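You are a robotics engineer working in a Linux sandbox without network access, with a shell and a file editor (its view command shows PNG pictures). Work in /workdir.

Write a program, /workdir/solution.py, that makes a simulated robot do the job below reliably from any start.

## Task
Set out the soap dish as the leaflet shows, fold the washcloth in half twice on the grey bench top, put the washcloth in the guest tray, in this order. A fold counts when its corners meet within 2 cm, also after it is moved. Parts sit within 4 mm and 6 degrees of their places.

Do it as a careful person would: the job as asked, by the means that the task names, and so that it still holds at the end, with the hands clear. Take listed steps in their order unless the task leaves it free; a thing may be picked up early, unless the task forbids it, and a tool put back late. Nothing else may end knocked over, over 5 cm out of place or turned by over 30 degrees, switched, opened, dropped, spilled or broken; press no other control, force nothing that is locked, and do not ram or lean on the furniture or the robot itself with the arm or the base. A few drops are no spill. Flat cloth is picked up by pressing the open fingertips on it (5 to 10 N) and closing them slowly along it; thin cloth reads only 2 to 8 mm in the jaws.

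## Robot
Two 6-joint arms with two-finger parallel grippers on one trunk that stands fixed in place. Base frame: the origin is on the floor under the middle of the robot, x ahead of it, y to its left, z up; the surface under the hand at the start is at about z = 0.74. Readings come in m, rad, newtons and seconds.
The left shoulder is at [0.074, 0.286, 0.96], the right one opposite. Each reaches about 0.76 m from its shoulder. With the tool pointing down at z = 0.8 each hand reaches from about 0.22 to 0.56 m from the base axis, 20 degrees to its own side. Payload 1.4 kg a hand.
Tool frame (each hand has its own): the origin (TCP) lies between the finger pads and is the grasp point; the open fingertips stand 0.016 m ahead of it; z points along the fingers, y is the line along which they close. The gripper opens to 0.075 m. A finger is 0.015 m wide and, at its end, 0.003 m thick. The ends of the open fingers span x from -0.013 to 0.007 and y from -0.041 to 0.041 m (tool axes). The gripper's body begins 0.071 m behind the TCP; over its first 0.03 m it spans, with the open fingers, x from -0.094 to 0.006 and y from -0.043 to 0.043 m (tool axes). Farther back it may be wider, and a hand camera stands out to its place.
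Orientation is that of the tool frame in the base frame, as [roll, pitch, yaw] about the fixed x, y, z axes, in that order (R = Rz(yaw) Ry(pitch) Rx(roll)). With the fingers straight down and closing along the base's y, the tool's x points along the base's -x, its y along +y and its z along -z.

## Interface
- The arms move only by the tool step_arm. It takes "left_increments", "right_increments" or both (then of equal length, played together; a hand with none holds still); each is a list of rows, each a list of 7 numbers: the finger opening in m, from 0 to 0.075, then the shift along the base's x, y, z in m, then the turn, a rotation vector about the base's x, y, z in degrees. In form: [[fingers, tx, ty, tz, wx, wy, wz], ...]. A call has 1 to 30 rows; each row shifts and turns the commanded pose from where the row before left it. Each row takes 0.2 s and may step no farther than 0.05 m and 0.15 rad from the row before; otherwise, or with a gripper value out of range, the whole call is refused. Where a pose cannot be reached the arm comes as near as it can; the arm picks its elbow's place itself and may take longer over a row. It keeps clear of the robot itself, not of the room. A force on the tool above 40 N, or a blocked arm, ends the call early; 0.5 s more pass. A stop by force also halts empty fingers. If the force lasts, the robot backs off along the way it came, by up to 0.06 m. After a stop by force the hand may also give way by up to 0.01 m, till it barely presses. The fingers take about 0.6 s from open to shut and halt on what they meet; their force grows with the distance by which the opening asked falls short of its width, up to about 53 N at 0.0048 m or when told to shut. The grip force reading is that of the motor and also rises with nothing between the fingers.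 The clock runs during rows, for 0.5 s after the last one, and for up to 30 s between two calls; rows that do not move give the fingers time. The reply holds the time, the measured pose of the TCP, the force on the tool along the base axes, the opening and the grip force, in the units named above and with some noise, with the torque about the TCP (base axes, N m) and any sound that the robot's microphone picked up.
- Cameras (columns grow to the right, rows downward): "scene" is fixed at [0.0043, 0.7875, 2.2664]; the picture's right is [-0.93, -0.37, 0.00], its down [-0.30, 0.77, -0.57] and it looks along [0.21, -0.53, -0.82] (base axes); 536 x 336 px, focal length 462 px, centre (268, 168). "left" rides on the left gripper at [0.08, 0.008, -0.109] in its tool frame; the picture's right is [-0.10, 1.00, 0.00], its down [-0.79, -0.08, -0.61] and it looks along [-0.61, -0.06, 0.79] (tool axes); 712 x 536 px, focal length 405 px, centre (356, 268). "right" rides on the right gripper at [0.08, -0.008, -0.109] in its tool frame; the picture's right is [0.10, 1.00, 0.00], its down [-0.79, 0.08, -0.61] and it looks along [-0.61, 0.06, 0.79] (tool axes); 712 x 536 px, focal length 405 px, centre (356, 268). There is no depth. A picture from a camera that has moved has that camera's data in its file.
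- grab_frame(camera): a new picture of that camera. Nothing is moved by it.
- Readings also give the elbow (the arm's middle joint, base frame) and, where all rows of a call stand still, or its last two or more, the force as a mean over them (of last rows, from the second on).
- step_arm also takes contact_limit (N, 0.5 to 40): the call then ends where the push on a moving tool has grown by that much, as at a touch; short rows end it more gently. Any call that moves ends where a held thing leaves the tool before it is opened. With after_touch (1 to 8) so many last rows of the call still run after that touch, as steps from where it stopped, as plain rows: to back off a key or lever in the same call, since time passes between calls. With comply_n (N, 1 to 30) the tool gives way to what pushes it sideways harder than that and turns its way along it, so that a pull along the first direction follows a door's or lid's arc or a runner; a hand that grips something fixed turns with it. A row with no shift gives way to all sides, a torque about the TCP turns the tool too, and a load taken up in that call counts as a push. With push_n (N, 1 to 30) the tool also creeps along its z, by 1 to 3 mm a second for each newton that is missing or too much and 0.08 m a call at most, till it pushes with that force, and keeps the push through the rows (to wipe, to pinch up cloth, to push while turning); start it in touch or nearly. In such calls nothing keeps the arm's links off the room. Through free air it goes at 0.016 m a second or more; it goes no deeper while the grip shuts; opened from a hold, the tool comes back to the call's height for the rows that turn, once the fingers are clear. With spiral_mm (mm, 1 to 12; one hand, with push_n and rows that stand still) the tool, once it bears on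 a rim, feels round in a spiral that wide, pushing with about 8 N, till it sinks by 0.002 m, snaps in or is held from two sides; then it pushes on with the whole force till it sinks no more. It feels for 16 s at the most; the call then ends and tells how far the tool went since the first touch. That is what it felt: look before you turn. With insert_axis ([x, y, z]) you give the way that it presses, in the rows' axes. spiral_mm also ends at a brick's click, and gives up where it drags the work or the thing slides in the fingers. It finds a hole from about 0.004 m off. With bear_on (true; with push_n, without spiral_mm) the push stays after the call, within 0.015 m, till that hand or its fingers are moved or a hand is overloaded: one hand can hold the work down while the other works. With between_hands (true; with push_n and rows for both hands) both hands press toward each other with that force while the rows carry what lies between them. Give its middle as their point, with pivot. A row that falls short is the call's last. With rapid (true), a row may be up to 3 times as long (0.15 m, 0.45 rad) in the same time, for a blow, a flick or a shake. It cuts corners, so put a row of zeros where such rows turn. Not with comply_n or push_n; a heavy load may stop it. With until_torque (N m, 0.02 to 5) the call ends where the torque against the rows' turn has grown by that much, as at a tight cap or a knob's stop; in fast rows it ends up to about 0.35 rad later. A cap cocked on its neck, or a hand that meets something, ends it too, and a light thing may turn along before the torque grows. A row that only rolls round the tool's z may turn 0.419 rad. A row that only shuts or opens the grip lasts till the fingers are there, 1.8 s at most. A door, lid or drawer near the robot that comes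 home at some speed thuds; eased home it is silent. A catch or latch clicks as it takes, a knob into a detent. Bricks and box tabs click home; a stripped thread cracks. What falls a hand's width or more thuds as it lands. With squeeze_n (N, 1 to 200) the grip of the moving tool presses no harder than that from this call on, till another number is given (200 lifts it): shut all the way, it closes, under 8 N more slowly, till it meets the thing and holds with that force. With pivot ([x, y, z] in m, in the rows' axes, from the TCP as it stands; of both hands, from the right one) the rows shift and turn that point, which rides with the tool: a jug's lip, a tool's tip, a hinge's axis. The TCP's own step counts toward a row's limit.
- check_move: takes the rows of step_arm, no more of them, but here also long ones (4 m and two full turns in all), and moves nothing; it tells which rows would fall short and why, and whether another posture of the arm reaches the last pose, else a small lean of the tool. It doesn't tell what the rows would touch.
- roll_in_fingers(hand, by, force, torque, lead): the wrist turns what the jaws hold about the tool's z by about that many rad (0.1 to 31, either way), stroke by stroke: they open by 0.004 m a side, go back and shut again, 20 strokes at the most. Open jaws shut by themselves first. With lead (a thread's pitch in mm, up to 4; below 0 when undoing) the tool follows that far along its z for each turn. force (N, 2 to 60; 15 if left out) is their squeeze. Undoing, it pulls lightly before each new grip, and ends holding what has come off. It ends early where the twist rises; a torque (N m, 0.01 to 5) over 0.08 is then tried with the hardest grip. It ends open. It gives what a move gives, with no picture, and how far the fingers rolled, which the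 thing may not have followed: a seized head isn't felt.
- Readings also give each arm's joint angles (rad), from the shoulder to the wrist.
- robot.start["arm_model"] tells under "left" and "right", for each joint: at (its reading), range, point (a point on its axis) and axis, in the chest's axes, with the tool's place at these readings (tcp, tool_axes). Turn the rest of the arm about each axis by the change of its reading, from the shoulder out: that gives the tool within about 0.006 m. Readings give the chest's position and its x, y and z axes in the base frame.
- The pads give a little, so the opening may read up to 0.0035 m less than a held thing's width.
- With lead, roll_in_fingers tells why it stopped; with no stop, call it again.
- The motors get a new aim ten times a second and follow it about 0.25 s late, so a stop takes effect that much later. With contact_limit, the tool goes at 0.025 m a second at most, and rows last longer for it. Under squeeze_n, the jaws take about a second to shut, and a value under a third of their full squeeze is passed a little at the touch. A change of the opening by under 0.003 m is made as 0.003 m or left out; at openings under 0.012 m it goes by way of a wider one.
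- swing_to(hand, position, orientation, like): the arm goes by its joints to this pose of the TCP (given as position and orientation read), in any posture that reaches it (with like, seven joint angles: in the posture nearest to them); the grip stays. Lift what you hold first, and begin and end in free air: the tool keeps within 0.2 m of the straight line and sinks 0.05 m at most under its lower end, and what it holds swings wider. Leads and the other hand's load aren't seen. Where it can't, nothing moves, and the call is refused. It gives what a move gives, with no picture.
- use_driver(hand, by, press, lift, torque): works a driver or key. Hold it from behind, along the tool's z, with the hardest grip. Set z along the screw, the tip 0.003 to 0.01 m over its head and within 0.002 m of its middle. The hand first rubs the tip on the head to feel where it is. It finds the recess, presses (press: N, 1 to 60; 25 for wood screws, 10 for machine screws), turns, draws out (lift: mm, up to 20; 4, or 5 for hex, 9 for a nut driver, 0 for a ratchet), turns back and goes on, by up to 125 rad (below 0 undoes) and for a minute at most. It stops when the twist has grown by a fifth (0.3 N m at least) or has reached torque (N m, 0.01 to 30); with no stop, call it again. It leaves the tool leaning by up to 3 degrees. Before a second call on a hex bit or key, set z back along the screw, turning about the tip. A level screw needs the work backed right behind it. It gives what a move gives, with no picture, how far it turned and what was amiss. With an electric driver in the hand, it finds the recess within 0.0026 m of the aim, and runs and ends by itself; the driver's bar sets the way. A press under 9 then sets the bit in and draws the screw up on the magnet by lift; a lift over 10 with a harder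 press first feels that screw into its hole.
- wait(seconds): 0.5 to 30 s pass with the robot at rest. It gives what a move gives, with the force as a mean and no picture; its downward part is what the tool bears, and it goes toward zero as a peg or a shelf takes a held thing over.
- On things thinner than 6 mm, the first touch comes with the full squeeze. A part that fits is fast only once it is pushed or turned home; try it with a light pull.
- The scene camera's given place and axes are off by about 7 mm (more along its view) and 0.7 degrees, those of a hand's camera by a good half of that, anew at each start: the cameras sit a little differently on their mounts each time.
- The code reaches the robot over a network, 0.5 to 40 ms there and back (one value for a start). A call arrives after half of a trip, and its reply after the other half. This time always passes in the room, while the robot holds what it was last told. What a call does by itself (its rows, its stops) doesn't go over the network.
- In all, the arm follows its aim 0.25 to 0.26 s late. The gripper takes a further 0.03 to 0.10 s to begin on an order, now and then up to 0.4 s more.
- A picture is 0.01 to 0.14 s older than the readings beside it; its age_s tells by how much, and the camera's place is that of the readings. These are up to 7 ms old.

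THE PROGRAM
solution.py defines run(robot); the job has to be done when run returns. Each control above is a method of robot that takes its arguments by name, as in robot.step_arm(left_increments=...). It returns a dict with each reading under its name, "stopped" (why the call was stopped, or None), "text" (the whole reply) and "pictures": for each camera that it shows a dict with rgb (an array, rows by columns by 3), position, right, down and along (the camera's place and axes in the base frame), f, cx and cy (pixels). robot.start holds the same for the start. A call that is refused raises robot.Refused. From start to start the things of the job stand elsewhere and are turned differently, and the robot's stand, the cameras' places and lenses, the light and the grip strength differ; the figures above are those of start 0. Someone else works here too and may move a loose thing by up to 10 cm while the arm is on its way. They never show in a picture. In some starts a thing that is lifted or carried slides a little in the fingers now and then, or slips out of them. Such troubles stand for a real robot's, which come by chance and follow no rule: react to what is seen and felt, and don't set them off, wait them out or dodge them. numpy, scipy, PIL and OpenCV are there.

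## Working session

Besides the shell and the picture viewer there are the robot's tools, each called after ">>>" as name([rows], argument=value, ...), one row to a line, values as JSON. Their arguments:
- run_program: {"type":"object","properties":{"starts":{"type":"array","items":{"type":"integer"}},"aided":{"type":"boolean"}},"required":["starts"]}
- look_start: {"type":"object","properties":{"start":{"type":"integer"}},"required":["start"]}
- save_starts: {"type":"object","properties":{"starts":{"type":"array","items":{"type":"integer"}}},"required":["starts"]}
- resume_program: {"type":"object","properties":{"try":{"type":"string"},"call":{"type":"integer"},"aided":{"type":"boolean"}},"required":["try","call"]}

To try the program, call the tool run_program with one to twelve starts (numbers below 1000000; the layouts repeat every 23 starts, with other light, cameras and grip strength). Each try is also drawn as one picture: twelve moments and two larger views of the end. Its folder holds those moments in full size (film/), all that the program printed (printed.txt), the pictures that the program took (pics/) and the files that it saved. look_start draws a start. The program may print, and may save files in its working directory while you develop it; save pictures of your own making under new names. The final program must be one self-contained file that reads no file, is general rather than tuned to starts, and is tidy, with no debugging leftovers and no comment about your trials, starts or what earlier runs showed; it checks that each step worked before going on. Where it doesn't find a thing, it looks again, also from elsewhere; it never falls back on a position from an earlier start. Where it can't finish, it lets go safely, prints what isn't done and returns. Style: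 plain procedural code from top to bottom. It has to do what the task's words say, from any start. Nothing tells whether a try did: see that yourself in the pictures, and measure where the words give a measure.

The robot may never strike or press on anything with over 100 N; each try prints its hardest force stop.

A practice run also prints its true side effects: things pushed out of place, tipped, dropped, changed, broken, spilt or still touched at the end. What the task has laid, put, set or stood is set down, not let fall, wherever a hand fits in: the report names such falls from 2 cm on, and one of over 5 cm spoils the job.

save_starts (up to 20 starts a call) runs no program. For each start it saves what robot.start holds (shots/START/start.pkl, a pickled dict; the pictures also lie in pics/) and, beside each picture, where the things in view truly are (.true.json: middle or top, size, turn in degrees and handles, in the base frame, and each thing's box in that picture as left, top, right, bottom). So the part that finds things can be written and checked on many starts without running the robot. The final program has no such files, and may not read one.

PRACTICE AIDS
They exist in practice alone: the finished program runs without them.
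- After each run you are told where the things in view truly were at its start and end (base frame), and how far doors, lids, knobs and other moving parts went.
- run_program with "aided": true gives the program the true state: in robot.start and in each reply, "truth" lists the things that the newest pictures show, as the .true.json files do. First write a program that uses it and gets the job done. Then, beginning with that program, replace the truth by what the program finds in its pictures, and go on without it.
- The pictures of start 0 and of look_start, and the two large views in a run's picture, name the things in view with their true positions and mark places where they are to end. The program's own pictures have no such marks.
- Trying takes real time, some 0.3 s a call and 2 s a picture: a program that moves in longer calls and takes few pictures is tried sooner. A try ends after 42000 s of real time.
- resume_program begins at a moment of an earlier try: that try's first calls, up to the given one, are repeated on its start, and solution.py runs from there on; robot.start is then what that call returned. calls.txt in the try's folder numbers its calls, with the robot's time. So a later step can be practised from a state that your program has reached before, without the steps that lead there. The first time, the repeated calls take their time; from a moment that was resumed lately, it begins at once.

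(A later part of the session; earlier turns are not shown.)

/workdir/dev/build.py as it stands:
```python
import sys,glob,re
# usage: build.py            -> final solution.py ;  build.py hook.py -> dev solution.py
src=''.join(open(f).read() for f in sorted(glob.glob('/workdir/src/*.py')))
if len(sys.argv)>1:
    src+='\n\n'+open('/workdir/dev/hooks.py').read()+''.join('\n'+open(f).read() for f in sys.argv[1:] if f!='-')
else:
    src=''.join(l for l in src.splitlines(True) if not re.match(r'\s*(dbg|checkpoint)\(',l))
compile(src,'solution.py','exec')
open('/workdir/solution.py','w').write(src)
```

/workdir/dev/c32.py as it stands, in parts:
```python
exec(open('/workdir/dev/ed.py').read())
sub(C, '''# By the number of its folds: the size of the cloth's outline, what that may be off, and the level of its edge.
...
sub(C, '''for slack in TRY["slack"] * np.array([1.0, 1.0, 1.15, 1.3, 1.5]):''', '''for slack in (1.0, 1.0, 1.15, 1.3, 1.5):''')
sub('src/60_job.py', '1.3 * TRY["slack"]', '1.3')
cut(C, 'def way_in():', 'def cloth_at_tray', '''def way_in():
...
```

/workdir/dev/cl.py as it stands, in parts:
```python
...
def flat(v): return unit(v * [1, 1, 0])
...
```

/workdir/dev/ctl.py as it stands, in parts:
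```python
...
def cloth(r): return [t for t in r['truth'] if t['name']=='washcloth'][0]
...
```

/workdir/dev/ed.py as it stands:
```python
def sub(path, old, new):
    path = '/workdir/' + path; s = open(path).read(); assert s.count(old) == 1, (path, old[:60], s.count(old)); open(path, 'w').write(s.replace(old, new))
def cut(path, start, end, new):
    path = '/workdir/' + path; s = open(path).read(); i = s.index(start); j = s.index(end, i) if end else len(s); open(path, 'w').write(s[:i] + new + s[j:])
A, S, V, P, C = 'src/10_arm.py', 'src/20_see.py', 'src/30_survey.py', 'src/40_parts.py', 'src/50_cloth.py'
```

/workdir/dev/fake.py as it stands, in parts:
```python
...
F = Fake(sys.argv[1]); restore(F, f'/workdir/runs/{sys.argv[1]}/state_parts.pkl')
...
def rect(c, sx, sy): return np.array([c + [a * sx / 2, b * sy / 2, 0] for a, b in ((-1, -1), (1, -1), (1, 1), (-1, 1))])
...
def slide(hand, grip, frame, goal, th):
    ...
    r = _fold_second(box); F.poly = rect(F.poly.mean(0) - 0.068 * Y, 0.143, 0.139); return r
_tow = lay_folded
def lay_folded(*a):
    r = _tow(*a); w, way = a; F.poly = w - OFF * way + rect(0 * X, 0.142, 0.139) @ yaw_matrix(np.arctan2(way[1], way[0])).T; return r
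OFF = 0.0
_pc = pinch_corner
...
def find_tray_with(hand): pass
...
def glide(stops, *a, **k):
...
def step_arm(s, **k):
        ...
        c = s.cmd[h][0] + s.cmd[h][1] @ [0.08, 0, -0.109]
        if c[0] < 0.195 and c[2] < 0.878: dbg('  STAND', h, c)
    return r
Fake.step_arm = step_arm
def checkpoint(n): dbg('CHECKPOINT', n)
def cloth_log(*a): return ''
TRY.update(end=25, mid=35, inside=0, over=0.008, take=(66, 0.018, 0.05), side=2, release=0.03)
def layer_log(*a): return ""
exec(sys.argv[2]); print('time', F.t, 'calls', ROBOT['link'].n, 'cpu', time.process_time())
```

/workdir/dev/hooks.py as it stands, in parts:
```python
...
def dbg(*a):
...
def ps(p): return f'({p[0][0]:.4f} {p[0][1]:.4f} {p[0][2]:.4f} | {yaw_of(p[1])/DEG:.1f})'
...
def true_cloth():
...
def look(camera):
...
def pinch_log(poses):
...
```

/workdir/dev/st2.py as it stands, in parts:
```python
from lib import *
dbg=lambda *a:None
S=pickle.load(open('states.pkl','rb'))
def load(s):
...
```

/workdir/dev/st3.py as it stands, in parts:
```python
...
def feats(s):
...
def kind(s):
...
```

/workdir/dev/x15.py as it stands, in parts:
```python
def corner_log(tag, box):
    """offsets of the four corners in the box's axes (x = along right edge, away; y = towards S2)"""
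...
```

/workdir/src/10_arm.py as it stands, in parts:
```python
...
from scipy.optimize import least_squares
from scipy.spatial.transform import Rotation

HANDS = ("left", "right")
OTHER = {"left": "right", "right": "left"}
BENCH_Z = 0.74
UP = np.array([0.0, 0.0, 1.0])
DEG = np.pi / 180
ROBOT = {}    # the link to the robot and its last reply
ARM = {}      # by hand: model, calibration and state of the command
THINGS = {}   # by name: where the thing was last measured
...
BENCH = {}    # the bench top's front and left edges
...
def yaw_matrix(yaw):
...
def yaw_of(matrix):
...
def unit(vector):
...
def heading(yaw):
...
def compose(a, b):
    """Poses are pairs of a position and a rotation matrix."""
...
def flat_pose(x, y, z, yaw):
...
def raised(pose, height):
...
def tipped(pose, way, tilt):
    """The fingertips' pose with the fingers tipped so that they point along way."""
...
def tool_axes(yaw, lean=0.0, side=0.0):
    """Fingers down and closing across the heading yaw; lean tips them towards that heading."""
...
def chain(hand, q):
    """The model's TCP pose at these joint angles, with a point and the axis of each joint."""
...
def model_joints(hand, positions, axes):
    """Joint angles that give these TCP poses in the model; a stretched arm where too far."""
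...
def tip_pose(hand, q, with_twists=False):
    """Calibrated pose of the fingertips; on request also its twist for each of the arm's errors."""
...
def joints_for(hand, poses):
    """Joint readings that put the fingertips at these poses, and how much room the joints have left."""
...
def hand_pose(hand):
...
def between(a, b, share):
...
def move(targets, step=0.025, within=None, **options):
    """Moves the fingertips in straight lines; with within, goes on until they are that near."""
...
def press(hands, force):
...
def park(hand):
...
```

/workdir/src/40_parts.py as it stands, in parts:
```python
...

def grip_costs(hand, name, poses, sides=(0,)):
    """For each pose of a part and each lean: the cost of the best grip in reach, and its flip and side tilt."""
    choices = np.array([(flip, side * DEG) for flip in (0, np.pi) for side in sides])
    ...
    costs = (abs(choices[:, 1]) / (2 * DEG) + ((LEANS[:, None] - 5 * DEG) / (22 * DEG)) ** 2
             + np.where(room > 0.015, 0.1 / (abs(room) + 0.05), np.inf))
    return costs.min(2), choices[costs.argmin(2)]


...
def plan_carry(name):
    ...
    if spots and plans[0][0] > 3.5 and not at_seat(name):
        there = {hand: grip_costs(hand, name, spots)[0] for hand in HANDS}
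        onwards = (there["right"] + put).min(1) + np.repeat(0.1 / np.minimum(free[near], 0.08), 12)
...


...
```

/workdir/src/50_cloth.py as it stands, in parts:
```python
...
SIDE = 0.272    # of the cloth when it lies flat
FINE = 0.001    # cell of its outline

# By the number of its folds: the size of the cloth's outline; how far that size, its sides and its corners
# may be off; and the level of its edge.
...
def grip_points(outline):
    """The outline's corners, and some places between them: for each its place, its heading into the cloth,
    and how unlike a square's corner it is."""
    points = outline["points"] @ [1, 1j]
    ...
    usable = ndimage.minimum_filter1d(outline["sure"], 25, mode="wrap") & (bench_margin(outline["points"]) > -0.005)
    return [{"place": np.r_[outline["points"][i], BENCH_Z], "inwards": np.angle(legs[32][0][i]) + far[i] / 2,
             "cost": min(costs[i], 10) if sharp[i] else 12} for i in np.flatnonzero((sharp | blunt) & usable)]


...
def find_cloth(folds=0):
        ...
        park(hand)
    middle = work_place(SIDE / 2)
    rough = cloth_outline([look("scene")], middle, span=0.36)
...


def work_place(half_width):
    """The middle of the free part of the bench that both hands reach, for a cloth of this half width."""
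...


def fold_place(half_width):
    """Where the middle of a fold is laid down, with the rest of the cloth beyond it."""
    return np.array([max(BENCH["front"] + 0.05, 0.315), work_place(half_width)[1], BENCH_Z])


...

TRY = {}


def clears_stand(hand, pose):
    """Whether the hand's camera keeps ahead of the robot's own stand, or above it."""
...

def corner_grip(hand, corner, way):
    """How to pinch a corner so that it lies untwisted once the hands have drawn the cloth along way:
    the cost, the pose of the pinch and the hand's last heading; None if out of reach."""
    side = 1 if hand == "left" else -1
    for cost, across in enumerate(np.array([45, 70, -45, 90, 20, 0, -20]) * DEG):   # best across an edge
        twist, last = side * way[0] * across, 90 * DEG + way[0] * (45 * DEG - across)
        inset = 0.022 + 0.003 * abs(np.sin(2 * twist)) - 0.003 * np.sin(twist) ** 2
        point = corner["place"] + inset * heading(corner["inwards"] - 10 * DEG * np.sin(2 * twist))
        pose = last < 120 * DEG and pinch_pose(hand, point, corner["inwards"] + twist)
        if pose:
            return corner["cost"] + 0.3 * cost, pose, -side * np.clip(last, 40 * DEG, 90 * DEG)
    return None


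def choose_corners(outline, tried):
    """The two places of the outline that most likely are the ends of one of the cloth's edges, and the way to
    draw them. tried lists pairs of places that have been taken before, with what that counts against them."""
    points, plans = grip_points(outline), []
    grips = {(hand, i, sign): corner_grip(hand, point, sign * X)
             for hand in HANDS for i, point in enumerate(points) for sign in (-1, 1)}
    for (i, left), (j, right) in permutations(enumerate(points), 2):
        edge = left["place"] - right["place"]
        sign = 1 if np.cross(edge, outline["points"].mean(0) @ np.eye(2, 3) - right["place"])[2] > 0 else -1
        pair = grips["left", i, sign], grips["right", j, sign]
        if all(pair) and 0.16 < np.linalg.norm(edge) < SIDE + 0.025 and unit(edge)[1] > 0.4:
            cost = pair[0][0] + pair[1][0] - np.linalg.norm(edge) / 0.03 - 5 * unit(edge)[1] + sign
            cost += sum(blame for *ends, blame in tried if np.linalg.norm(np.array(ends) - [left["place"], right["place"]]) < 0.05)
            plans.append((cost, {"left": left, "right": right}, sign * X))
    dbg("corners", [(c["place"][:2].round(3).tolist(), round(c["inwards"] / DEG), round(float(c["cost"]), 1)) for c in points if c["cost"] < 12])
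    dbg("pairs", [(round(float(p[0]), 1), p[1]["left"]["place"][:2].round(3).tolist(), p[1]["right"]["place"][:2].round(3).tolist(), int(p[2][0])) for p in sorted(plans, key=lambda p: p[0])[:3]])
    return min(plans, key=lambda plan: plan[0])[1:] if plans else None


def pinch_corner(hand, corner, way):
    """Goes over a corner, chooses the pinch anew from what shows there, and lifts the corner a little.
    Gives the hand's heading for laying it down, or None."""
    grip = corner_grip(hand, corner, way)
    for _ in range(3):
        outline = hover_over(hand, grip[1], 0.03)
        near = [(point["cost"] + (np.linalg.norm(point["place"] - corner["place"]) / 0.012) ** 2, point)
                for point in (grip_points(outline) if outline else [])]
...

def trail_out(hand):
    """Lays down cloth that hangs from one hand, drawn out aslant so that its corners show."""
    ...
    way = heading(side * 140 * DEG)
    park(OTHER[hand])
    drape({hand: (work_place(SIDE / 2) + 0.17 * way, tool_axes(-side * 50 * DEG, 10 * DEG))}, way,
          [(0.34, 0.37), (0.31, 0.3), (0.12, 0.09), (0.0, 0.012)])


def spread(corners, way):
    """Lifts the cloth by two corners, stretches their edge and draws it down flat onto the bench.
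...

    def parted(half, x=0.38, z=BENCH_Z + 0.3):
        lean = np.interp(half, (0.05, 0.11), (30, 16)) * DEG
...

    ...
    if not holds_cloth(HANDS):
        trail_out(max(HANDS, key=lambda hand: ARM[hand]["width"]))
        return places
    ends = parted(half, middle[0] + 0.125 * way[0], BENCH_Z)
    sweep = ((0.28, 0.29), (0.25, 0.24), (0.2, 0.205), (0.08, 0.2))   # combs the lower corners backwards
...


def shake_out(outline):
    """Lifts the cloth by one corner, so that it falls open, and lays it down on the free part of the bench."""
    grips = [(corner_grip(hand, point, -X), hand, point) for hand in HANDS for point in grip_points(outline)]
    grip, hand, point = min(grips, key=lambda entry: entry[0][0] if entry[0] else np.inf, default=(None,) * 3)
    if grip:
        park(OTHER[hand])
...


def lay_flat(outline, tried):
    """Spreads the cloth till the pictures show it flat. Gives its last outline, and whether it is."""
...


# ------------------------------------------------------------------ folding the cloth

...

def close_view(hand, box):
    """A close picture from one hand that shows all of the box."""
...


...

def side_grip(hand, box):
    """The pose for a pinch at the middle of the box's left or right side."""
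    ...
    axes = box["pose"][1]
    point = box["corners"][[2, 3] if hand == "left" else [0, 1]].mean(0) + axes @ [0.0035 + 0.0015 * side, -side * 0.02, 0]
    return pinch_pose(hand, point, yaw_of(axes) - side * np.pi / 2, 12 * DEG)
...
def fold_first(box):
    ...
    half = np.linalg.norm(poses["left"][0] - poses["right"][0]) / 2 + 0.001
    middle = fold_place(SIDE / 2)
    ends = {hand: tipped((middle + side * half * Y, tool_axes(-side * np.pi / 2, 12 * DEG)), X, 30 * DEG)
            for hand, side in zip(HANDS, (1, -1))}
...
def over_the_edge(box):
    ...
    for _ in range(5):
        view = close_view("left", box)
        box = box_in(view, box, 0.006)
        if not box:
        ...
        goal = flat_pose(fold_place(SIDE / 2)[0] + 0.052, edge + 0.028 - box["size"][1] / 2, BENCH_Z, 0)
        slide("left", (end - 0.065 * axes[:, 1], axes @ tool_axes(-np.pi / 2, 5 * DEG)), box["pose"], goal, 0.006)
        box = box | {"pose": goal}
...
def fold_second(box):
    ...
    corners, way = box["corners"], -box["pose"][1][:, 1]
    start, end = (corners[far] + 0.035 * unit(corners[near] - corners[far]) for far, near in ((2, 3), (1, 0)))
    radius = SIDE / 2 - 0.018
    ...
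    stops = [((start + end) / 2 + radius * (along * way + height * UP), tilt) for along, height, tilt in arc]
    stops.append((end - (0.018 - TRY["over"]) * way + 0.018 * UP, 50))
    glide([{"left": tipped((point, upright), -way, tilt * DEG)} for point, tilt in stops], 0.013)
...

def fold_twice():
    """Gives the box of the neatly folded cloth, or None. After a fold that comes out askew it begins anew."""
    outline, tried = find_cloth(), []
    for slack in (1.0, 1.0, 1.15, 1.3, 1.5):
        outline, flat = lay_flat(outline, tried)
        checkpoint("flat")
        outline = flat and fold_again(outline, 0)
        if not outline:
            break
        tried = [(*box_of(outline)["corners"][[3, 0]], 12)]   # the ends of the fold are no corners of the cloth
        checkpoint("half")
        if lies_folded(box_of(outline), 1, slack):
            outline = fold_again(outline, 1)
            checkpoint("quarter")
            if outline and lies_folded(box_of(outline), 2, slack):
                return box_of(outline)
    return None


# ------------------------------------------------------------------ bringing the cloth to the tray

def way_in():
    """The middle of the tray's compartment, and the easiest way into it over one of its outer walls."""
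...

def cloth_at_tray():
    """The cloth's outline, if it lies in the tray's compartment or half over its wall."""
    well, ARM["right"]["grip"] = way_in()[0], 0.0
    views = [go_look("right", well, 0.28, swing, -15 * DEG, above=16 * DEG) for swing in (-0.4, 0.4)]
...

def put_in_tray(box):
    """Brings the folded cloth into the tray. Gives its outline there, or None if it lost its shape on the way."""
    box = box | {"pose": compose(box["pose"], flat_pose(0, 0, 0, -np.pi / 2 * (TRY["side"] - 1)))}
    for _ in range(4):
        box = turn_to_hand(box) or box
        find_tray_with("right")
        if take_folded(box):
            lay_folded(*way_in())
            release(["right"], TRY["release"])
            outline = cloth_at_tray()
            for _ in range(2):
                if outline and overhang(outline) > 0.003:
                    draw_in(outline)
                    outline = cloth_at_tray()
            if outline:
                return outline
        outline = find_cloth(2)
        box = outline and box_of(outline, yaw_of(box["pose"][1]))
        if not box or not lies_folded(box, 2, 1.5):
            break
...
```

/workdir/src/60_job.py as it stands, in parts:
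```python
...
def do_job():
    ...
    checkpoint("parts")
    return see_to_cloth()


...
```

View /workdir/view/m.png

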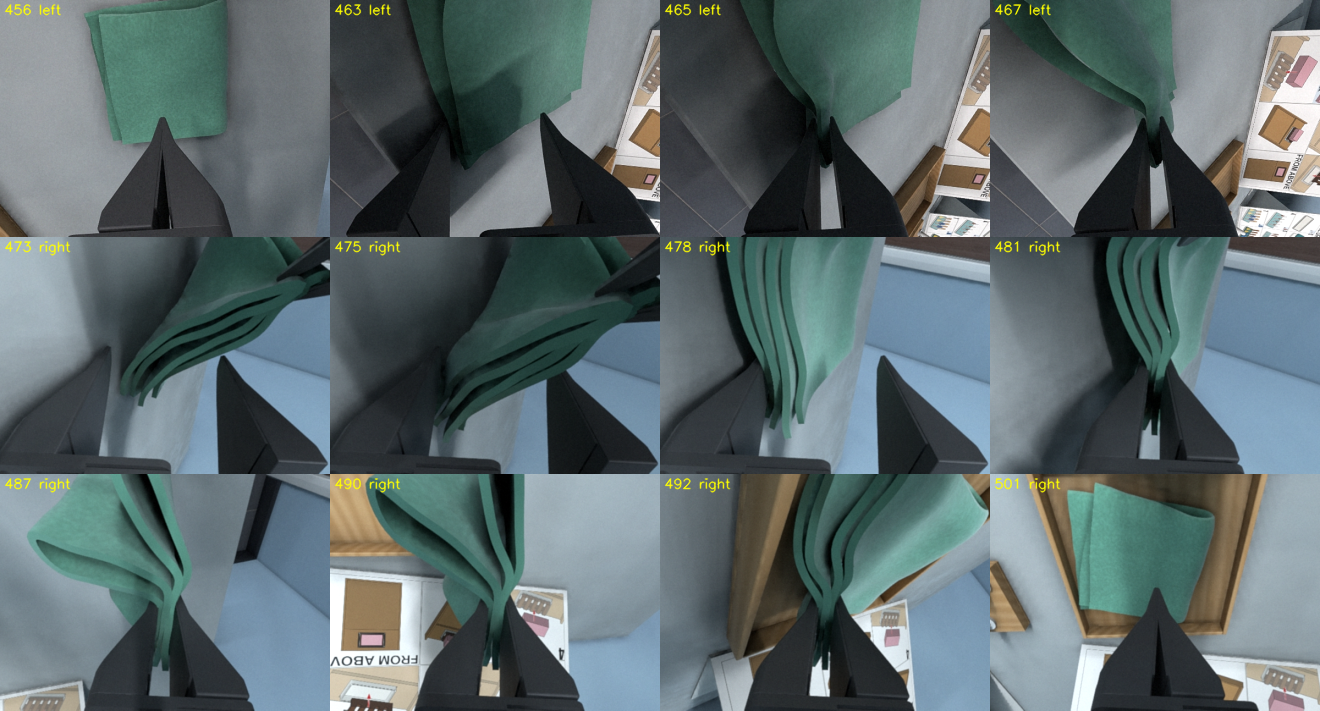

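```bash
cd /workdir; cp -r src src_before_041; cat > /tmp/e1.py <<'E'
exec(open('/workdir/dev/ed.py').read())
sub(A, "from scipy.spatial.transform import Rotation", "from scipy.spatial.distance import cdist\nfrom scipy.spatial.transform import Rotation")
# ---- grip points
sub(C, '''FINE = 0.001    # cell of its outline
''', '''FINE = 0.001    # cell of its outline
BLUNT = 12      # the cost of taking a place on the outline that is no corner
''')
sub(C, '''    """The outline's corners, and some places between them: for each its place, its heading into the cloth,
    and how unlike a square's corner it is."""''', '''    """The outline's corners, and some places between them: for each its index and place, its heading into
    the cloth, and how unlike a square's corner it is."""''')
sub(C, '''    return [{"place": np.r_[outline["points"][i], BENCH_Z], "inwards": np.angle(legs[32][0][i]) + far[i] / 2,
             "cost": min(costs[i], 10) if sharp[i] else 12} for i in np.flatnonzero((sharp | blunt) & usable)]
''', '''    return [{"index": i, "place": np.r_[outline["points"][i], BENCH_Z], "inwards": np.angle(legs[32][0][i]) + far[i] / 2,
             "cost": min(costs[i], 7) if sharp[i] else BLUNT} for i in np.flatnonzero((sharp | blunt) & usable)]


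def edge_cost(outline, first, second):
    """How unlike one of the cloth's edges the outline is, from one grip point anticlockwise to another."""
    points = np.roll(outline["points"] @ [1, 1j], -first["index"])
    points = points[:(second["index"] - first["index"]) % len(points) + 1] - points[0]
    bulge, excess = (points / np.exp(1j * np.angle(points[-1]))).imag, len(points) * FINE - SIDE - 0.008
    better, worse = sorted([first["cost"], second["cost"]])
    return max(220 * excess, -28 * excess) - 60 * bulge.min() + 37 * bulge.max() + better + 0.45 * worse
''')
sub(C, '''    return np.array([max(BENCH["front"] + 0.05, 0.315), work_place(half_width)[1], BENCH_Z])''',
       '''    return np.array([max(BENCH["front"] + 0.05, 0.345), work_place(SIDE / 2)[1], BENCH_Z])''')
sub(C, "def fold_place(half_width):\n    \"\"\"Where the middle of a fold is laid down", "def fold_place():\n    \"\"\"Where the middle of the first fold is laid down")
cut(C, "def work_place(half_width):", "def fold_place", '''def work_place():
    """The middle of the part of the bench that both hands reach and that has room for the flat cloth."""
    position, axes = THINGS["tray"]
    tray_edge = position[1] + abs(axes[1, :2]) @ SHAPES["tray"]["size"][:2] / 2
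    y = min(max(0.02, tray_edge + SIDE / 2 + 0.04), BENCH["left"] - SIDE / 2 - 0.03)
    return np.array([max(BENCH["front"] + 0.165, 0.41), y, BENCH_Z])


''')
sub(C, "TRY = {}\n\n\n", "")
# ---- spreading
cut(C, "def corner_grip(hand, corner, way):", "def trail_out(hand):", '''def corner_grip(hand, corner, way):
    """How to pinch a corner so that it lies untwisted once the hands have drawn the cloth along way:
    the cost, pose and opening of the pinch and the hand's last heading; None if out of reach."""
    side, opening = 1 if hand == "left" else -1, 0.03 if corner["cost"] < BLUNT else 0.045
    for cost, across in enumerate(np.array([45, 70, -45, 90, 20, 0, -20]) * DEG):   # best across an edge
        twist, last = side * way[0] * across, 90 * DEG + way[0] * (45 * DEG - across)
        inset = 0.022 + 0.003 * abs(np.sin(2 * twist)) + (opening / 2 - 0.018) * np.sin(twist) ** 2
        point = corner["place"] + inset * heading(corner["inwards"] - 10 * DEG * np.sin(2 * twist))
        pose = last < 120 * DEG and pinch_pose(hand, point, corner["inwards"] + twist)
        if pose:
            return {"cost": 0.3 * cost, "pose": pose, "opening": opening, "last": -side * np.clip(last, 40 * DEG, 90 * DEG)}
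    return None


def arm_points(hand, pose):
    """Points along the forearm and round the hand, with the fingertips at this pose."""
    joints = chain(hand, joints_for(hand, [pose])[0][0])[1]
    body = pose[0] + np.array([(0, 0, 0), (-0.06, 0, -0.1), (0.06, 0, -0.12)]) @ pose[1].T
    return np.r_[np.linspace(joints[2], joints[3], 5), joints[4:], body]


def out_of_the_way(left, right):
    """The left hand's pose, moved aside as little as leaves room for a pinch by the right hand at this pose."""
    taken = np.r_[arm_points("right", right), arm_points("right", raised(right, 0.06))]
    farthest = np.r_[right[0][:2], left[0][2]] + 0.22 * Y, tool_axes(-80 * DEG, 25 * DEG)
    poses = (between(left, farthest, share) for share in np.arange(0, 1, 0.1))
    return next((pose for pose in poses if cdist(arm_points("left", pose), taken).min() > 0.13), farthest)


def choose_corners(outline, doubts):
    """The two places of the outline that most likely are the ends of one of the cloth's edges, and the way to
    draw them. doubts lists places with what counts against them."""
    edges, plans = [], []
    for ends in permutations(grip_points(outline), 2):
        if 0.16 < np.linalg.norm(ends[0]["place"] - ends[1]["place"]) < SIDE + 0.025:
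            blame = sum(blame for place, blame in doubts for end in ends if np.linalg.norm(end["place"] - place) < 0.03)
            edges.append((edge_cost(outline, *ends) + blame, ends))
    for (cost, ends), sign in product(sorted(edges, key=lambda edge: edge[0])[:20], (-1, 1)):
        corners = dict(zip(HANDS, ends[::-sign]))
        across = unit(corners["left"]["place"] - corners["right"]["place"])[1]
        left, right = (across > -0.1 and corner_grip(hand, corners[hand], sign * X) for hand in HANDS)
        if left and right:
            start = raised(left["pose"], 0.025)
            drag = np.linalg.norm(out_of_the_way(start, right["pose"])[0] - start[0])
            plans.append((cost + (left["cost"] + right["cost"]) / 2 + drag / 0.1 - across + 0.2 * sign, corners, sign * X))
    dbg("pairs", [(round(float(p[0]), 1), p[1]["left"]["place"][:2].round(3).tolist(), p[1]["right"]["place"][:2].round(3).tolist(), int(p[2][0])) for p in sorted(plans, key=lambda p: p[0])[:3]])
    return min(plans, key=lambda plan: plan[0])[1:] if plans else None


def corner_near(outline, corner):
    """The grip point of a closer look that stands for this corner: the corner as it was if a finger hides it."""
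    if not outline:
        return None
    near = [(point["cost"] + (np.linalg.norm(point["place"] - corner["place"]) / 0.018) ** 2, point)
            for point in grip_points(outline)]
    if np.linalg.norm(outline["points"][~outline["sure"]] - corner["place"][:2], axis=1).min(initial=1) < 0.013:
        near.append((BLUNT - 2, corner))
    cost, point = min(near, key=lambda entry: entry[0], default=(np.inf, None))
    return point if cost < 2 * BLUNT else None


def pinch_corner(hand, corner, way):
    """Goes over a corner, chooses the pinch anew from what shows there, and lifts the corner a little.
    Gives the hand's heading for laying it down, or None."""
    grip = corner_grip(hand, corner, way)
    for _ in range(3):
        corner = corner_near(hover_over(hand, grip["pose"], grip["opening"]), corner)
        grip = corner and corner_grip(hand, corner, way)
        dbg("corner", hand, corner and (corner["place"][:2], round(corner["inwards"] / DEG), round(float(corner["cost"]), 1)), grip and (ps(grip["pose"]), round(grip["last"] / DEG)))
        if not grip:
            break
        ARM[hand]["grip"] = grip["opening"]
        pinch({hand: grip["pose"]})
        glide([{hand: raised(grip["pose"], 0.025)}], 0.01)
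        if holds_cloth([hand]):
            return grip["last"]
    return None


def take_corners(corners, way):
    """Pinches one corner after the other. Gives the last headings of the hands that got theirs, and lets go
    unless both did."""
    park("right")
    yaws = {}
    for hand in HANDS:
        if yaws:
            glide([{"left": out_of_the_way(hand_pose("left"), corner_grip(hand, corners[hand], way)["pose"])}], 0.012)
            dbg("aside", cloth_log("aside"))
        yaw = pinch_corner(hand, corners[hand], way)
        if yaw is None:
            release(["left"])
            break
        yaws[hand] = yaw
    return yaws


''')
cut(C, "def spread(corners, way):", "    def parted(", '''def spread(yaws, way):
    """Lifts the cloth by the two held corners, stretches their edge and draws it down flat onto the bench.
    Gives the places where these corners then lie."""
    middle = work_place()

''')
sub(C, '''        trail_out(max(HANDS, key=lambda hand: ARM[hand]["width"]))
        return places
''', '''        trail_out(max(HANDS, key=lambda hand: ARM[hand]["width"]))
        return []
''')
cut(C, "    grips = [(corner_grip(hand, point, -X), hand, point)", "        park(OTHER[hand])\n        if pinch_corner", '''    grips = [(point["cost"] + grip["cost"], hand, point) for hand in HANDS for point in grip_points(outline)
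             if (grip := corner_grip(hand, point, -X))]
    if grips:
        _, hand, point = min(grips, key=lambda entry: entry[0])
''')
cut(C, "def lay_flat(outline, tried):", "# ------------------------------------------------------------------ folding", '''def lay_flat(outline, doubts):
    """Spreads the cloth till the pictures show it flat. Gives its outline then, or None."""
    for attempt in range(12):
        if not outline or lies_folded(box_of(outline), 0, 1 + 0.08 * attempt):
            return outline
        choice = choose_corners(outline, doubts)
        if not choice or sum(blame for _, blame in doubts) > 2 * BLUNT:
            shake_out(outline)
            doubts = []
        elif len(yaws := take_corners(*choice)) < 2:
            doubts = doubts + [(choice[0][HANDS[len(yaws)]]["place"], 8)]
        else:
            doubts = [(place, 1.5) for place in spread(yaws, choice[1])]
        outline = find_cloth()
    return None


''')
# ---- folding
sub(C, "axes @ [0.0035 + 0.0015 * side, -side * 0.02, 0]", "axes @ [0.0046, -side * 0.02, 0]")
cut(C, "def close_view(hand, box):", "def side_grip", '''def close_box(hand, box, folds):
    """The box of a cloth with so many folds as a close picture from this hand shows it, or None."""
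    middle, ARM[hand]["grip"] = box["pose"][0], 0.0
    swing = yaw_of(box["pose"][1]) - bearing(hand, middle)
    view = go_look(hand, middle, 0.14 + 0.6 * box["size"].max(), swing, -12 * DEG, above=16 * DEG)
    return view and box_near(cloth_outline([view], middle, EDGE_LEVEL[folds]), box)


''')
sub(C, "    middle = fold_place(SIDE / 2)\n", "    middle = fold_place()\n")
cut(C, "        view = close_view(\"left\", box)\n", "        slide(\"left\", (end - 0.065", '''        box = close_box("left", box, 1)
        if not box:
            return None
        axes, end, edge = box["pose"][1], box["corners"][[2, 3]].mean(0), BENCH["left"]
        dbg("overhang", end[1] - edge, edge)
        if 0.02 < end[1] - edge < 0.04 and abs(yaw_of(axes)) < 6 * DEG and abs(end[0] - fold_place()[0] - 0.055) < 0.02:
            return box
        goal = flat_pose(fold_place()[0] + 0.055, edge + 0.033 - box["size"][1] / 2, BENCH_Z, 0)
''')
sub(C, "corners[far] + 0.035 * unit(", "corners[far] + 0.058 * unit(")
sub(C, '''stops.append((end - (0.018 - TRY["over"]) * way + 0.018 * UP, 50))''', '''stops.append((end - 0.008 * way + 0.018 * UP, 50))''')
cut(C, "def fold_twice():", "# ------------------------------------------------------------------ bringing", '''def fold_twice():
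    """Gives the box of the neatly folded cloth, or None. After a fold that comes out askew it begins anew."""
    outline, doubts = find_cloth(), []
    for slack in (1.0, 1.0, 1.15, 1.3, 1.5):
        outline = lay_flat(outline, doubts)
        checkpoint("flat")
        outline = outline and fold_again(outline, 0)
        checkpoint("half")
        if outline and lies_folded(box_of(outline), 1, slack):
            outline = fold_again(outline, 1)
            checkpoint("quarter")
        if not outline:
            break
        box = box_of(outline)
        if lies_folded(box, 2, slack):
            return box
        doubts = [(end, 6) for end in box["corners"][[0, 3]]]   # the first fold's ends are no corners of the cloth
    return None


''')
cut(C, "def way_in():", "def cloth_at_tray():", '''def well_middle():
    return compose(THINGS["tray"], flat_pose(0, WELL_Y, TRAY_FLOOR, 0))[0]


def edge_grip(hand, point, inwards, tilt, opening=0.0):
    """The pose of a hand that points along inwards with one finger over the other, the lower one's tip at this point."""
    point = point + opening / 2 * (np.cos(tilt * DEG) * inwards + np.sin(tilt * DEG) * UP)
    return {hand: tipped((point, tool_axes(np.arctan2(-inwards[0], inwards[1]))), inwards, tilt * DEG)}


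def grip_all_layers(hand):
    """Shuts the fingers on an edge of the folded cloth, and tells whether it is as thick as it should be."""
    shut_slowly([hand])
    ARM[hand]["grip"] = 0.0
    dbg("layers", hand, ARM[hand]["width"], look(hand) and "", corner_log(hand + " shut"))
    return ARM[hand]["width"] > 0.006


def take_near_side(box):
    """Slides a finger of the left hand along the bench top under the folded cloth's near side, and grips that."""
    inwards, ARM["left"]["grip"] = box["pose"][1][:, 0], 0.06
    edge = box["corners"][0] + 0.03 * box["pose"][1][:, 1]

    def at(depth, height):
        return edge_grip("left", edge + depth * inwards + height * UP, inwards, 45, 0.06)

    travel("left", at(-0.014, 0.03)["left"], 0.84)
    poise(at(-0.01, 0.01))
    move(at(-0.01, 0.001), 0.005, touching=True)
    press(["left"], 1.5)
    dbg("on bench", pinch_log(at(-0.01, 0.002)))
    move(at(0.006, 0.001 + hand_pose("left")[0][2] - at(0, 0)["left"][0][2]), 0.005, touching=True)
    dbg("under", pinch_log(at(0.006, 0.002)), look("left") and "")
    return grip_all_layers("left")


def take_right_side(box):
    """The left hand lifts the near side, so that the right side gapes, and lays it on a finger of the right hand."""
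    (ahead, inwards, _), low = box["pose"][1].T, hand_pose("left")
    edge = box["corners"][1] - 0.06 * ahead

    def at(depth, height, opening=0.07):
        return edge_grip("right", edge + depth * inwards + height * UP, inwards, 62, opening)

    glide([{"left": (low[0] + 0.06 * UP + 0.015 * ahead + 0.008 * inwards, low[1])}], 0.012)
    ARM["right"]["grip"] = 0.07
    travel("right", at(-0.03, 0.02)["right"], 0.84)
    poise(at(-0.012, 0.003))
    dbg("before", pinch_log(at(-0.012, 0.003)), look("right") and "", corner_log("propped"))
    if not holds_cloth(["left"]):
        return False
    move(at(0.03, 0.003), 0.007, touching=True)
    dbg("in", pinch_log(at(0.03, 0.003)), look("right") and "")
    glide([{"left": (low[0] - 0.008 * ahead, low[1])}], 0.012)
    ARM["right"]["grip"] = 0.045
    move(at(0.022, 0.006, 0.045), 0.004, touching=True)
    return grip_all_layers("right")


def take_folded(box):
    """Lifts the folded cloth by all four layers of its right side, which keeps their corners together."""
    right = close_box("right", box, 2)
    left = right and close_box("left", right, 2)
    if not left:
        return False
    held = take_near_side(left) and take_right_side(right)
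    release(["left"], 0.04)
    park("left")
    if not held:
        release(["right"], 0.045)
        return False
    start, inwards = hand_pose("right")[0], right["pose"][1][:, 1]
    glide([edge_grip("right", start + 0.045 * UP + 0.005 * inwards, inwards, 62),
           edge_grip("right", np.r_[(start + 0.05 * inwards)[:2], BENCH_Z + 0.205], inwards, 10)], 0.014)
    dbg("hanging", look("right") and "", corner_log("hanging"))
    return holds_cloth(["right"])


def path_into_tray():
    """The right hand's way that lowers the hanging cloth at one side of the compartment and draws it across.
    Of the ways that end clear of the soap dish it is the one that suits the arm best."""
    path = ((-0.085, 0.2, 10), (-0.07, 0.135, 12), (-0.028, 0.095, 25), (0.008, 0.055, 45), (0.04, 0.022, 45))
    plans = []
    for angle in np.array([0, -90, 180]) * DEG:
        way = THINGS["tray"][1] @ heading(angle)
        middle = well_middle() + 0.009 * np.cross(UP, way)
        stops = [edge_grip("right", middle + along * way + up * UP, -way, tilt) for along, up, tilt in path]
        room = joints_for("right", [stop["right"] for stop in stops[1:]])[1].min()
        plans.append((min(room, 0.2) + 0.1 * way @ heading(-140 * DEG), stops))
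    dbg("ways", [round(float(p[0]), 2) for p in plans], "tray yaw", round(yaw_of(THINGS["tray"][1]) / DEG))
    return max(plans, key=lambda plan: plan[0])[1]


def lay_in_tray():
    stops = path_into_tray()
    glide(stops[:1], 0.016, rest=3)
    if holds_cloth(["right"]):
        glide(stops[1:], 0.011)
        dbg("laid", pinch_log(stops[-1]), look("right") and "", corner_log("laid"))
        release(["right"], 0.024)


''')
sub(C, 'well, ARM["right"]["grip"] = way_in()[0], 0.0', 'well, ARM["right"]["grip"] = well_middle(), 0.0')
cut(C, "def put_in_tray(box):", None, '''def put_in_tray(box):
    """Brings the folded cloth into the tray. Gives its outline there, or None if it lost its shape on the way."""
    for _ in range(4):
        find_tray_with("right")
        if take_folded(box):
            lay_in_tray()
            outline = cloth_at_tray()
            for _ in range(2):
                if outline and overhang(outline) > 0.003:
                    draw_in(outline)
                    outline = cloth_at_tray()
            if outline:
                return outline
        outline = find_cloth(2)
        box = outline and box_of(outline, yaw_of(box["pose"][1]))
        if not box or not lies_folded(box, 2, 1.5):
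            break
    return None
''')
for f in (C, P):
    s = open('/workdir/' + f).read().replace("way_in()[0]", "well_middle()").replace("work_place(SIDE / 2)", "work_place()"); open('/workdir/' + f, 'w').write(s)
# ---- parts
sub(P, "def grip_costs(hand, name, poses, sides=(0,)):\n    \"\"\"For each pose of a part and each lean: the cost of the best grip in reach, and its flip and side tilt.\"\"\"",
       "def grip_costs(hand, name, poses, sides=(0,), spare=0.0):\n    \"\"\"For each pose of a part and each lean: the cost of the best grip in reach, and its flip and side tilt.\n    It costs more where a joint has less room than spare.\"\"\"")
sub(P, "+ np.where(room > 0.015, 0.1 / (abs(room) + 0.05), np.inf))", "+ np.where(room > 0.015, 0.1 / (abs(room) + 0.05) + 20 * np.maximum(spare - room, 0), np.inf))")
sub(P, "grip_costs(hand, name, spots)[0] for hand", "grip_costs(hand, name, spots, spare=0.18)[0] for hand")
sub('src/60_job.py', '''    return see_to_cloth()
''', '''    undone = see_to_cloth()
    if not (is_seated("soap", 1.6) or is_seated("soap", 1.6) or set_out("soap")):
        return "the soap isn't in its place" + (f", and {undone}" if undone else "")
    return undone
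''')
E
python3 /tmp/e1.py && grep -n "way_in\|close_view\|box_in\|TRY\|half_width\|tried" src/*.py; python3 dev/build.py - && echo built
```

```text
built
```

```bash
cd /workdir; cat > /tmp/e2.py <<'E'
exec(open('/workdir/dev/ed.py').read())
sub(C, '''def shake_out(outline):
    """Lifts the cloth by one corner, so that it falls open, and lays it down on the free part of the bench."""
    grips = [(point["cost"] + grip["cost"], hand, point) for hand in HANDS for point in grip_points(outline)
             if (grip := corner_grip(hand, point, -X))]
''', '''def shake_out(outline, doubts=()):
    """Lifts the cloth by one corner, so that it falls open, and lays it down on the free part of the bench."""
    grips = [(point["cost"] + blame_on(point, doubts) + grip["cost"], hand, point)
             for hand in HANDS for point in grip_points(outline) if (grip := corner_grip(hand, point, -X))]
''')
sub(C, '''def choose_corners(outline, doubts):
    """The two places of the outline that most likely are the ends of one of the cloth's edges, and the way to
    draw them. doubts lists places with what counts against them."""''', '''def blame_on(point, doubts):
    """doubts lists places with what counts against taking them."""
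    return sum(blame for place, blame in doubts if np.linalg.norm(point["place"] - place) < 0.03)


def choose_corners(outline, doubts):
    """The two places of the outline that most likely are the ends of one of the cloth's edges, and the way to draw them."""''')
sub(C, '''            blame = sum(blame for place, blame in doubts for end in ends if np.linalg.norm(end["place"] - place) < 0.03)
            edges.append((edge_cost(outline, *ends) + blame, ends))
''', '''            edges.append((edge_cost(outline, *ends) + sum(blame_on(end, doubts) for end in ends), ends))
''')
sub(C, '''        if not choice or sum(blame for _, blame in doubts) > 2 * BLUNT:
            shake_out(outline)
''', '''        if not choice or len(doubts) > 4 or (attempt == 0 and outline["area"] < 0.31 * SIDE ** 2):
            shake_out(outline, doubts)
''')
sub(C, '''        doubts = [(end, 6) for end in box["corners"][[0, 3]]]   # the first fold's ends are no corners of the cloth
''', '''        fold_ends = box["corners"][[0, 3] if box["size"][1] > 0.2 else [0, 2, 3]]
        doubts = [(end, 6) for end in fold_ends]
''')
s = open('/workdir/dev/hooks.py').read()
s = s[:s.index('def layer_log')] + '''TRY = {}
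def corner_log(tag):
    if not ROBOT['link'].truth.get('washcloth'): return ''
    look('scene'); c = true_cloth()
    if tag in ('quarter', 'start') or 'ORDER' not in TRY: TRY['ORDER'] = np.argsort(c[:, 2]); TRY['AX'] = np.eye(3)
    if tag in ('hanging', 'laid'): TRY['AX'] = yaw_matrix(yaw_of(hand_pose('right')[1]) + np.pi)
    c = c[TRY['ORDER']]; d = (c - c.mean(0)) * 1000 @ TRY['AX']
    xy = max(np.linalg.norm((a - b)[:2]) for a in d for b in d)
    dbg('CORNERS', f"{tag} x {d[:, 0].round().astype(int).tolist()} y {d[:, 1].round().astype(int).tolist()} z {((c[:, 2] - BENCH_Z) * 1000).round().astype(int).tolist()} xy {xy:.0f} top {(ROBOT['link'].truth['washcloth']['top_z'] - BENCH_Z) * 1000:.0f} w {ARM['left']['width']} {ARM['right']['width']}".replace(', ', ','))
    return ''
'''
open('/workdir/dev/hooks.py', 'w').write(s)
s = open('/workdir/dev/fake.py').read()
i, j = s.index('_tow = lay_folded'), s.index('OFF = 0.0')
s = s[:i] + '''_lay = lay_in_tray
def lay_in_tray():
    _lay(); F.poly = well_middle() - OFF * X + rect(0 * X, 0.142, 0.139) @ THINGS['tray'][1].T
''' + s[j:]
s = s.replace('def layer_log(*a): return ""', 'def corner_log(*a): return ""').replace("TRY.update(end=25, mid=35, inside=0, over=0.008, take=(66, 0.018, 0.05), side=2, release=0.03)\n", "")
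s = s.replace("dbg('  STAND', h, c)", "dbg('  STAND', h, c)\n        q = model_joints(h, s.cmd[h][0][None], s.cmd[h][1][None])[0]; w = chain(h, q)[1][3]\n        if w[0] < 0.185 and w[2] < 0.93: dbg('  WRIST', h, w)")
open('/workdir/dev/fake.py', 'w').write(s)
E
python3 /tmp/e2.py && python3 dev/build.py - && cd dev && cat > st6.py <<'E'
from st3 import *
import st2, time
ok=tot=0; bad=[]; none=[]
for k,s in enumerate(S):
    kd=kind(s)
    if kd not in ('other','first') or s['run']=='031_start24': continue
    load(s); t=time.time(); ch=choose_corners(s['outline'],[])
    have=any(r['lab'] for r in feats(s))
    if not ch: none.append(k); continue
    T=[set(np.flatnonzero(np.linalg.norm(s['true'][:,:2]-ch[0][h]['place'][:2],axis=1)<0.021)) for h in HANDS]
    lab=any((x-y)%2==1 for x in T[0] for y in T[1])
    g=[corner_grip(h,ch[0][h],ch[1]) for h in HANDS]; st=raised(g[0]['pose'],0.025); a=out_of_the_way(st,g[1]['pose'])
    drag=np.linalg.norm(a[0]-st[0]); e=ch[0]['left']['place']-ch[0]['right']['place']
    # clearance while lifting
    middle=work_place(); r=raised(g[1]['pose'],0.025); half=min(np.linalg.norm(a[0]-r[0])/2,0.106); lean=np.interp(half,(0.05,0.11),(30,16))*DEG
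    end=[(np.array([0.38,middle[1]+sd*half,BENCH_Z+0.3]),tool_axes(gg['last'],lean)) for gg,sd in zip(g,(1,-1))]
    cl=[]; jump=0; last=None
    for sh in np.linspace(0,1,11):
        p=[between(raised(x,0.08),y,sh) for x,y in zip((a,r),end)]
        q=[lifted_joints(h,x) for h,x in zip(HANDS,p)]
        p=[tip_pose(h,x) for h,x in zip(HANDS,q)]
        if last is not None: jump=max(jump,abs(np.array(q)-last).max())
        last=np.array(q)
        cl.append(cdist(arm_points('left',p[0]),arm_points('right',p[1])).min())
    if have: tot+=1; ok+=lab
    if have and not lab: bad.append(k)
    print('R',k,kd,int(have),int(lab),[sorted(map(int,x)) for x in T],f"ang {np.arctan2(e[1],e[0])/DEG:.0f} L {np.linalg.norm(e):.3f} way {ch[1][0]:.0f} drag {drag*1000:.0f} clear {min(cl):.3f} jump {jump:.2f} t {time.time()-t:.1f}")
print('R',ok,tot,bad,none)
E
sed -i 's/^dbg=lambda \*a:None/import lib; lib.dbg=dbg=lambda *a:None/' st2.py; python3 st6.py | grep '^R' > /tmp/r.txt; grep first /tmp/r.txt; tail -1 /tmp/r.txt; grep other /tmp/r.txt | awk '$(NF-4)<0.125 || $(NF-2)>0.4 || $(NF-6)>60'
```

```text
R 0 first 1 1 [[3], [2]] ang 46 L 0.206 way -1 drag 101 clear 0.133 jump 0.14 t 0.3
R 17 first 1 1 [[3], [2]] ang 45 L 0.206 way -1 drag 104 clear 0.133 jump 0.12 t 0.2
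R 27 first 1 1 [[3], [2]] ang 36 L 0.196 way -1 drag 138 clear 0.140 jump 0.18 t 0.2
R 37 first 1 1 [[3], [2]] ang 44 L 0.207 way -1 drag 85 clear 0.128 jump 0.10 t 0.2
R 47 first 1 1 [[3], [2]] ang 45 L 0.205 way -1 drag 104 clear 0.133 jump 0.16 t 0.3
R 56 first 1 1 [[3], [2]] ang 46 L 0.207 way -1 drag 101 clear 0.134 jump 0.18 t 0.3
R 65 first 1 1 [[3], [2]] ang 45 L 0.204 way -1 drag 103 clear 0.133 jump 0.12 t 0.2
R 76 first 1 1 [[3], [2]] ang 39 L 0.208 way -1 drag 113 clear 0.134 jump 0.16 t 0.2
R 88 first 1 1 [[3], [2]] ang 45 L 0.207 way -1 drag 103 clear 0.133 jump 0.15 t 0.2
R 97 first 1 1 [[3], [2]] ang 49 L 0.197 way -1 drag 77 clear 0.128 jump 0.13 t 0.2
R 103 first 1 1 [[2], [1]] ang 156 L 0.239 way -1 drag 0 clear 0.128 jump 0.15 t 0.2
R 114 first 1 1 [[2], [1]] ang 156 L 0.242 way -1 drag 0 clear 0.127 jump 0.17 t 0.2
R 123 first 1 1 [[3], [2]] ang 46 L 0.207 way -1 drag 102 clear 0.134 jump 0.12 t 0.2
R 129 first 1 1 [[3], [2]] ang 45 L 0.205 way -1 drag 103 clear 0.133 jump 0.12 t 0.2
R 136 first 1 1 [[3], [2]] ang 36 L 0.197 way -1 drag 139 clear 0.140 jump 0.18 t 0.2
R 143 first 1 1 [[3], [2]] ang 45 L 0.205 way -1 drag 99 clear 0.136 jump 0.12 t 0.2
R 154 first 1 1 [[3], [2]] ang 45 L 0.207 way -1 drag 103 clear 0.135 jump 0.10 t 0.2
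R 165 first 1 0 [[3], [1]] ang 104 L 0.237 way 1 drag 0 clear 0.128 jump 0.09 t 0.2
R 169 first 1 0 [[3], [1]] ang 107 L 0.248 way 1 drag 0 clear 0.138 jump 0.09 t 0.2
R 180 first 1 1 [[3], [2]] ang 46 L 0.207 way -1 drag 102 clear 0.134 jump 0.15 t 0.2
R 184 first 1 1 [[3], [2]] ang 48 L 0.197 way -1 drag 77 clear 0.131 jump 0.14 t 0.2
R 194 first 1 1 [[3], [2]] ang 45 L 0.206 way -1 drag 102 clear 0.133 jump 0.16 t 0.2
R 200 first 1 1 [[2], [1]] ang 156 L 0.241 way -1 drag 0 clear 0.122 jump 0.17 t 0.2
R 71 89 [20, 29, 30, 33, 45, 46, 68, 72, 73, 75, 77, 165, 169, 174, 175, 178, 192, 193] [63]
R 1 other 1 1 [[3], [2]] ang 49 L 0.213 way -1 drag 81 clear 0.128 jump 0.13 t 0.2
R 18 other 1 1 [[3], [2]] ang 47 L 0.211 way -1 drag 99 clear 0.136 jump 0.12 t 0.2
R 19 other 1 1 [[3], [2]] ang 50 L 0.212 way -1 drag 77 clear 0.129 jump 0.11 t 0.2
R 28 other 1 1 [[3], [2]] ang 28 L 0.222 way -1 drag 138 clear 0.127 jump 0.16 t 0.2
R 48 other 1 1 [[3], [2]] ang 47 L 0.220 way -1 drag 84 clear 0.130 jump 0.15 t 0.3
R 57 other 1 1 [[3], [2]] ang 46 L 0.218 way -1 drag 86 clear 0.128 jump 0.16 t 0.3
R 66 other 1 1 [[3], [2]] ang 45 L 0.215 way -1 drag 102 clear 0.135 jump 0.12 t 0.2
R 67 other 1 1 [[3], [2]] ang 46 L 0.218 way -1 drag 85 clear 0.128 jump 0.11 t 0.2
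R 69 other 0 0 [[3], []] ang 117 L 0.178 way 1 drag 64 clear 0.134 jump 0.11 t 0.1
R 74 other 1 1 [[2], [1]] ang 64 L 0.189 way 1 drag 64 clear 0.130 jump 0.13 t 0.1
R 89 other 1 1 [[3], [2]] ang 45 L 0.217 way -1 drag 87 clear 0.127 jump 0.15 t 0.2
R 98 other 1 1 [[3], [2]] ang 49 L 0.205 way -1 drag 76 clear 0.132 jump 0.13 t 0.2
R 122 other 0 0 [[], []] ang 159 L 0.188 way 1 drag 128 clear 0.128 jump 0.13 t 0.2
R 127 other 0 0 [[], [1]] ang 161 L 0.161 way -1 drag 135 clear 0.128 jump 0.09 t 0.3
R 128 other 0 0 [[], [1]] ang 160 L 0.163 way -1 drag 133 clear 0.128 jump 0.09 t 0.3
R 134 other 0 0 [[], []] ang 135 L 0.168 way 1 drag 65 clear 0.124 jump 0.11 t 0.2
R 147 other 0 0 [[], []] ang 7 L 0.207 way 1 drag 209 clear 0.141 jump 0.21 t 0.3
R 148 other 0 0 [[], []] ang 7 L 0.207 way 1 drag 208 clear 0.141 jump 0.21 t 0.3
R 173 other 1 1 [[3], [0]] ang 9 L 0.233 way -1 drag 220 clear 0.144 jump 0.18 t 0.3
R 188 other 0 0 [[], []] ang 37 L 0.179 way -1 drag 151 clear 0.139 jump 0.13 t 0.2
R 189 other 0 0 [[], []] ang 45 L 0.235 way 1 drag 97 clear 0.141 jump 0.19 t 0.2
R 190 other 0 0 [[], [3]] ang 17 L 0.160 way 1 drag 130 clear 0.124 jump 0.20 t 0.2
```

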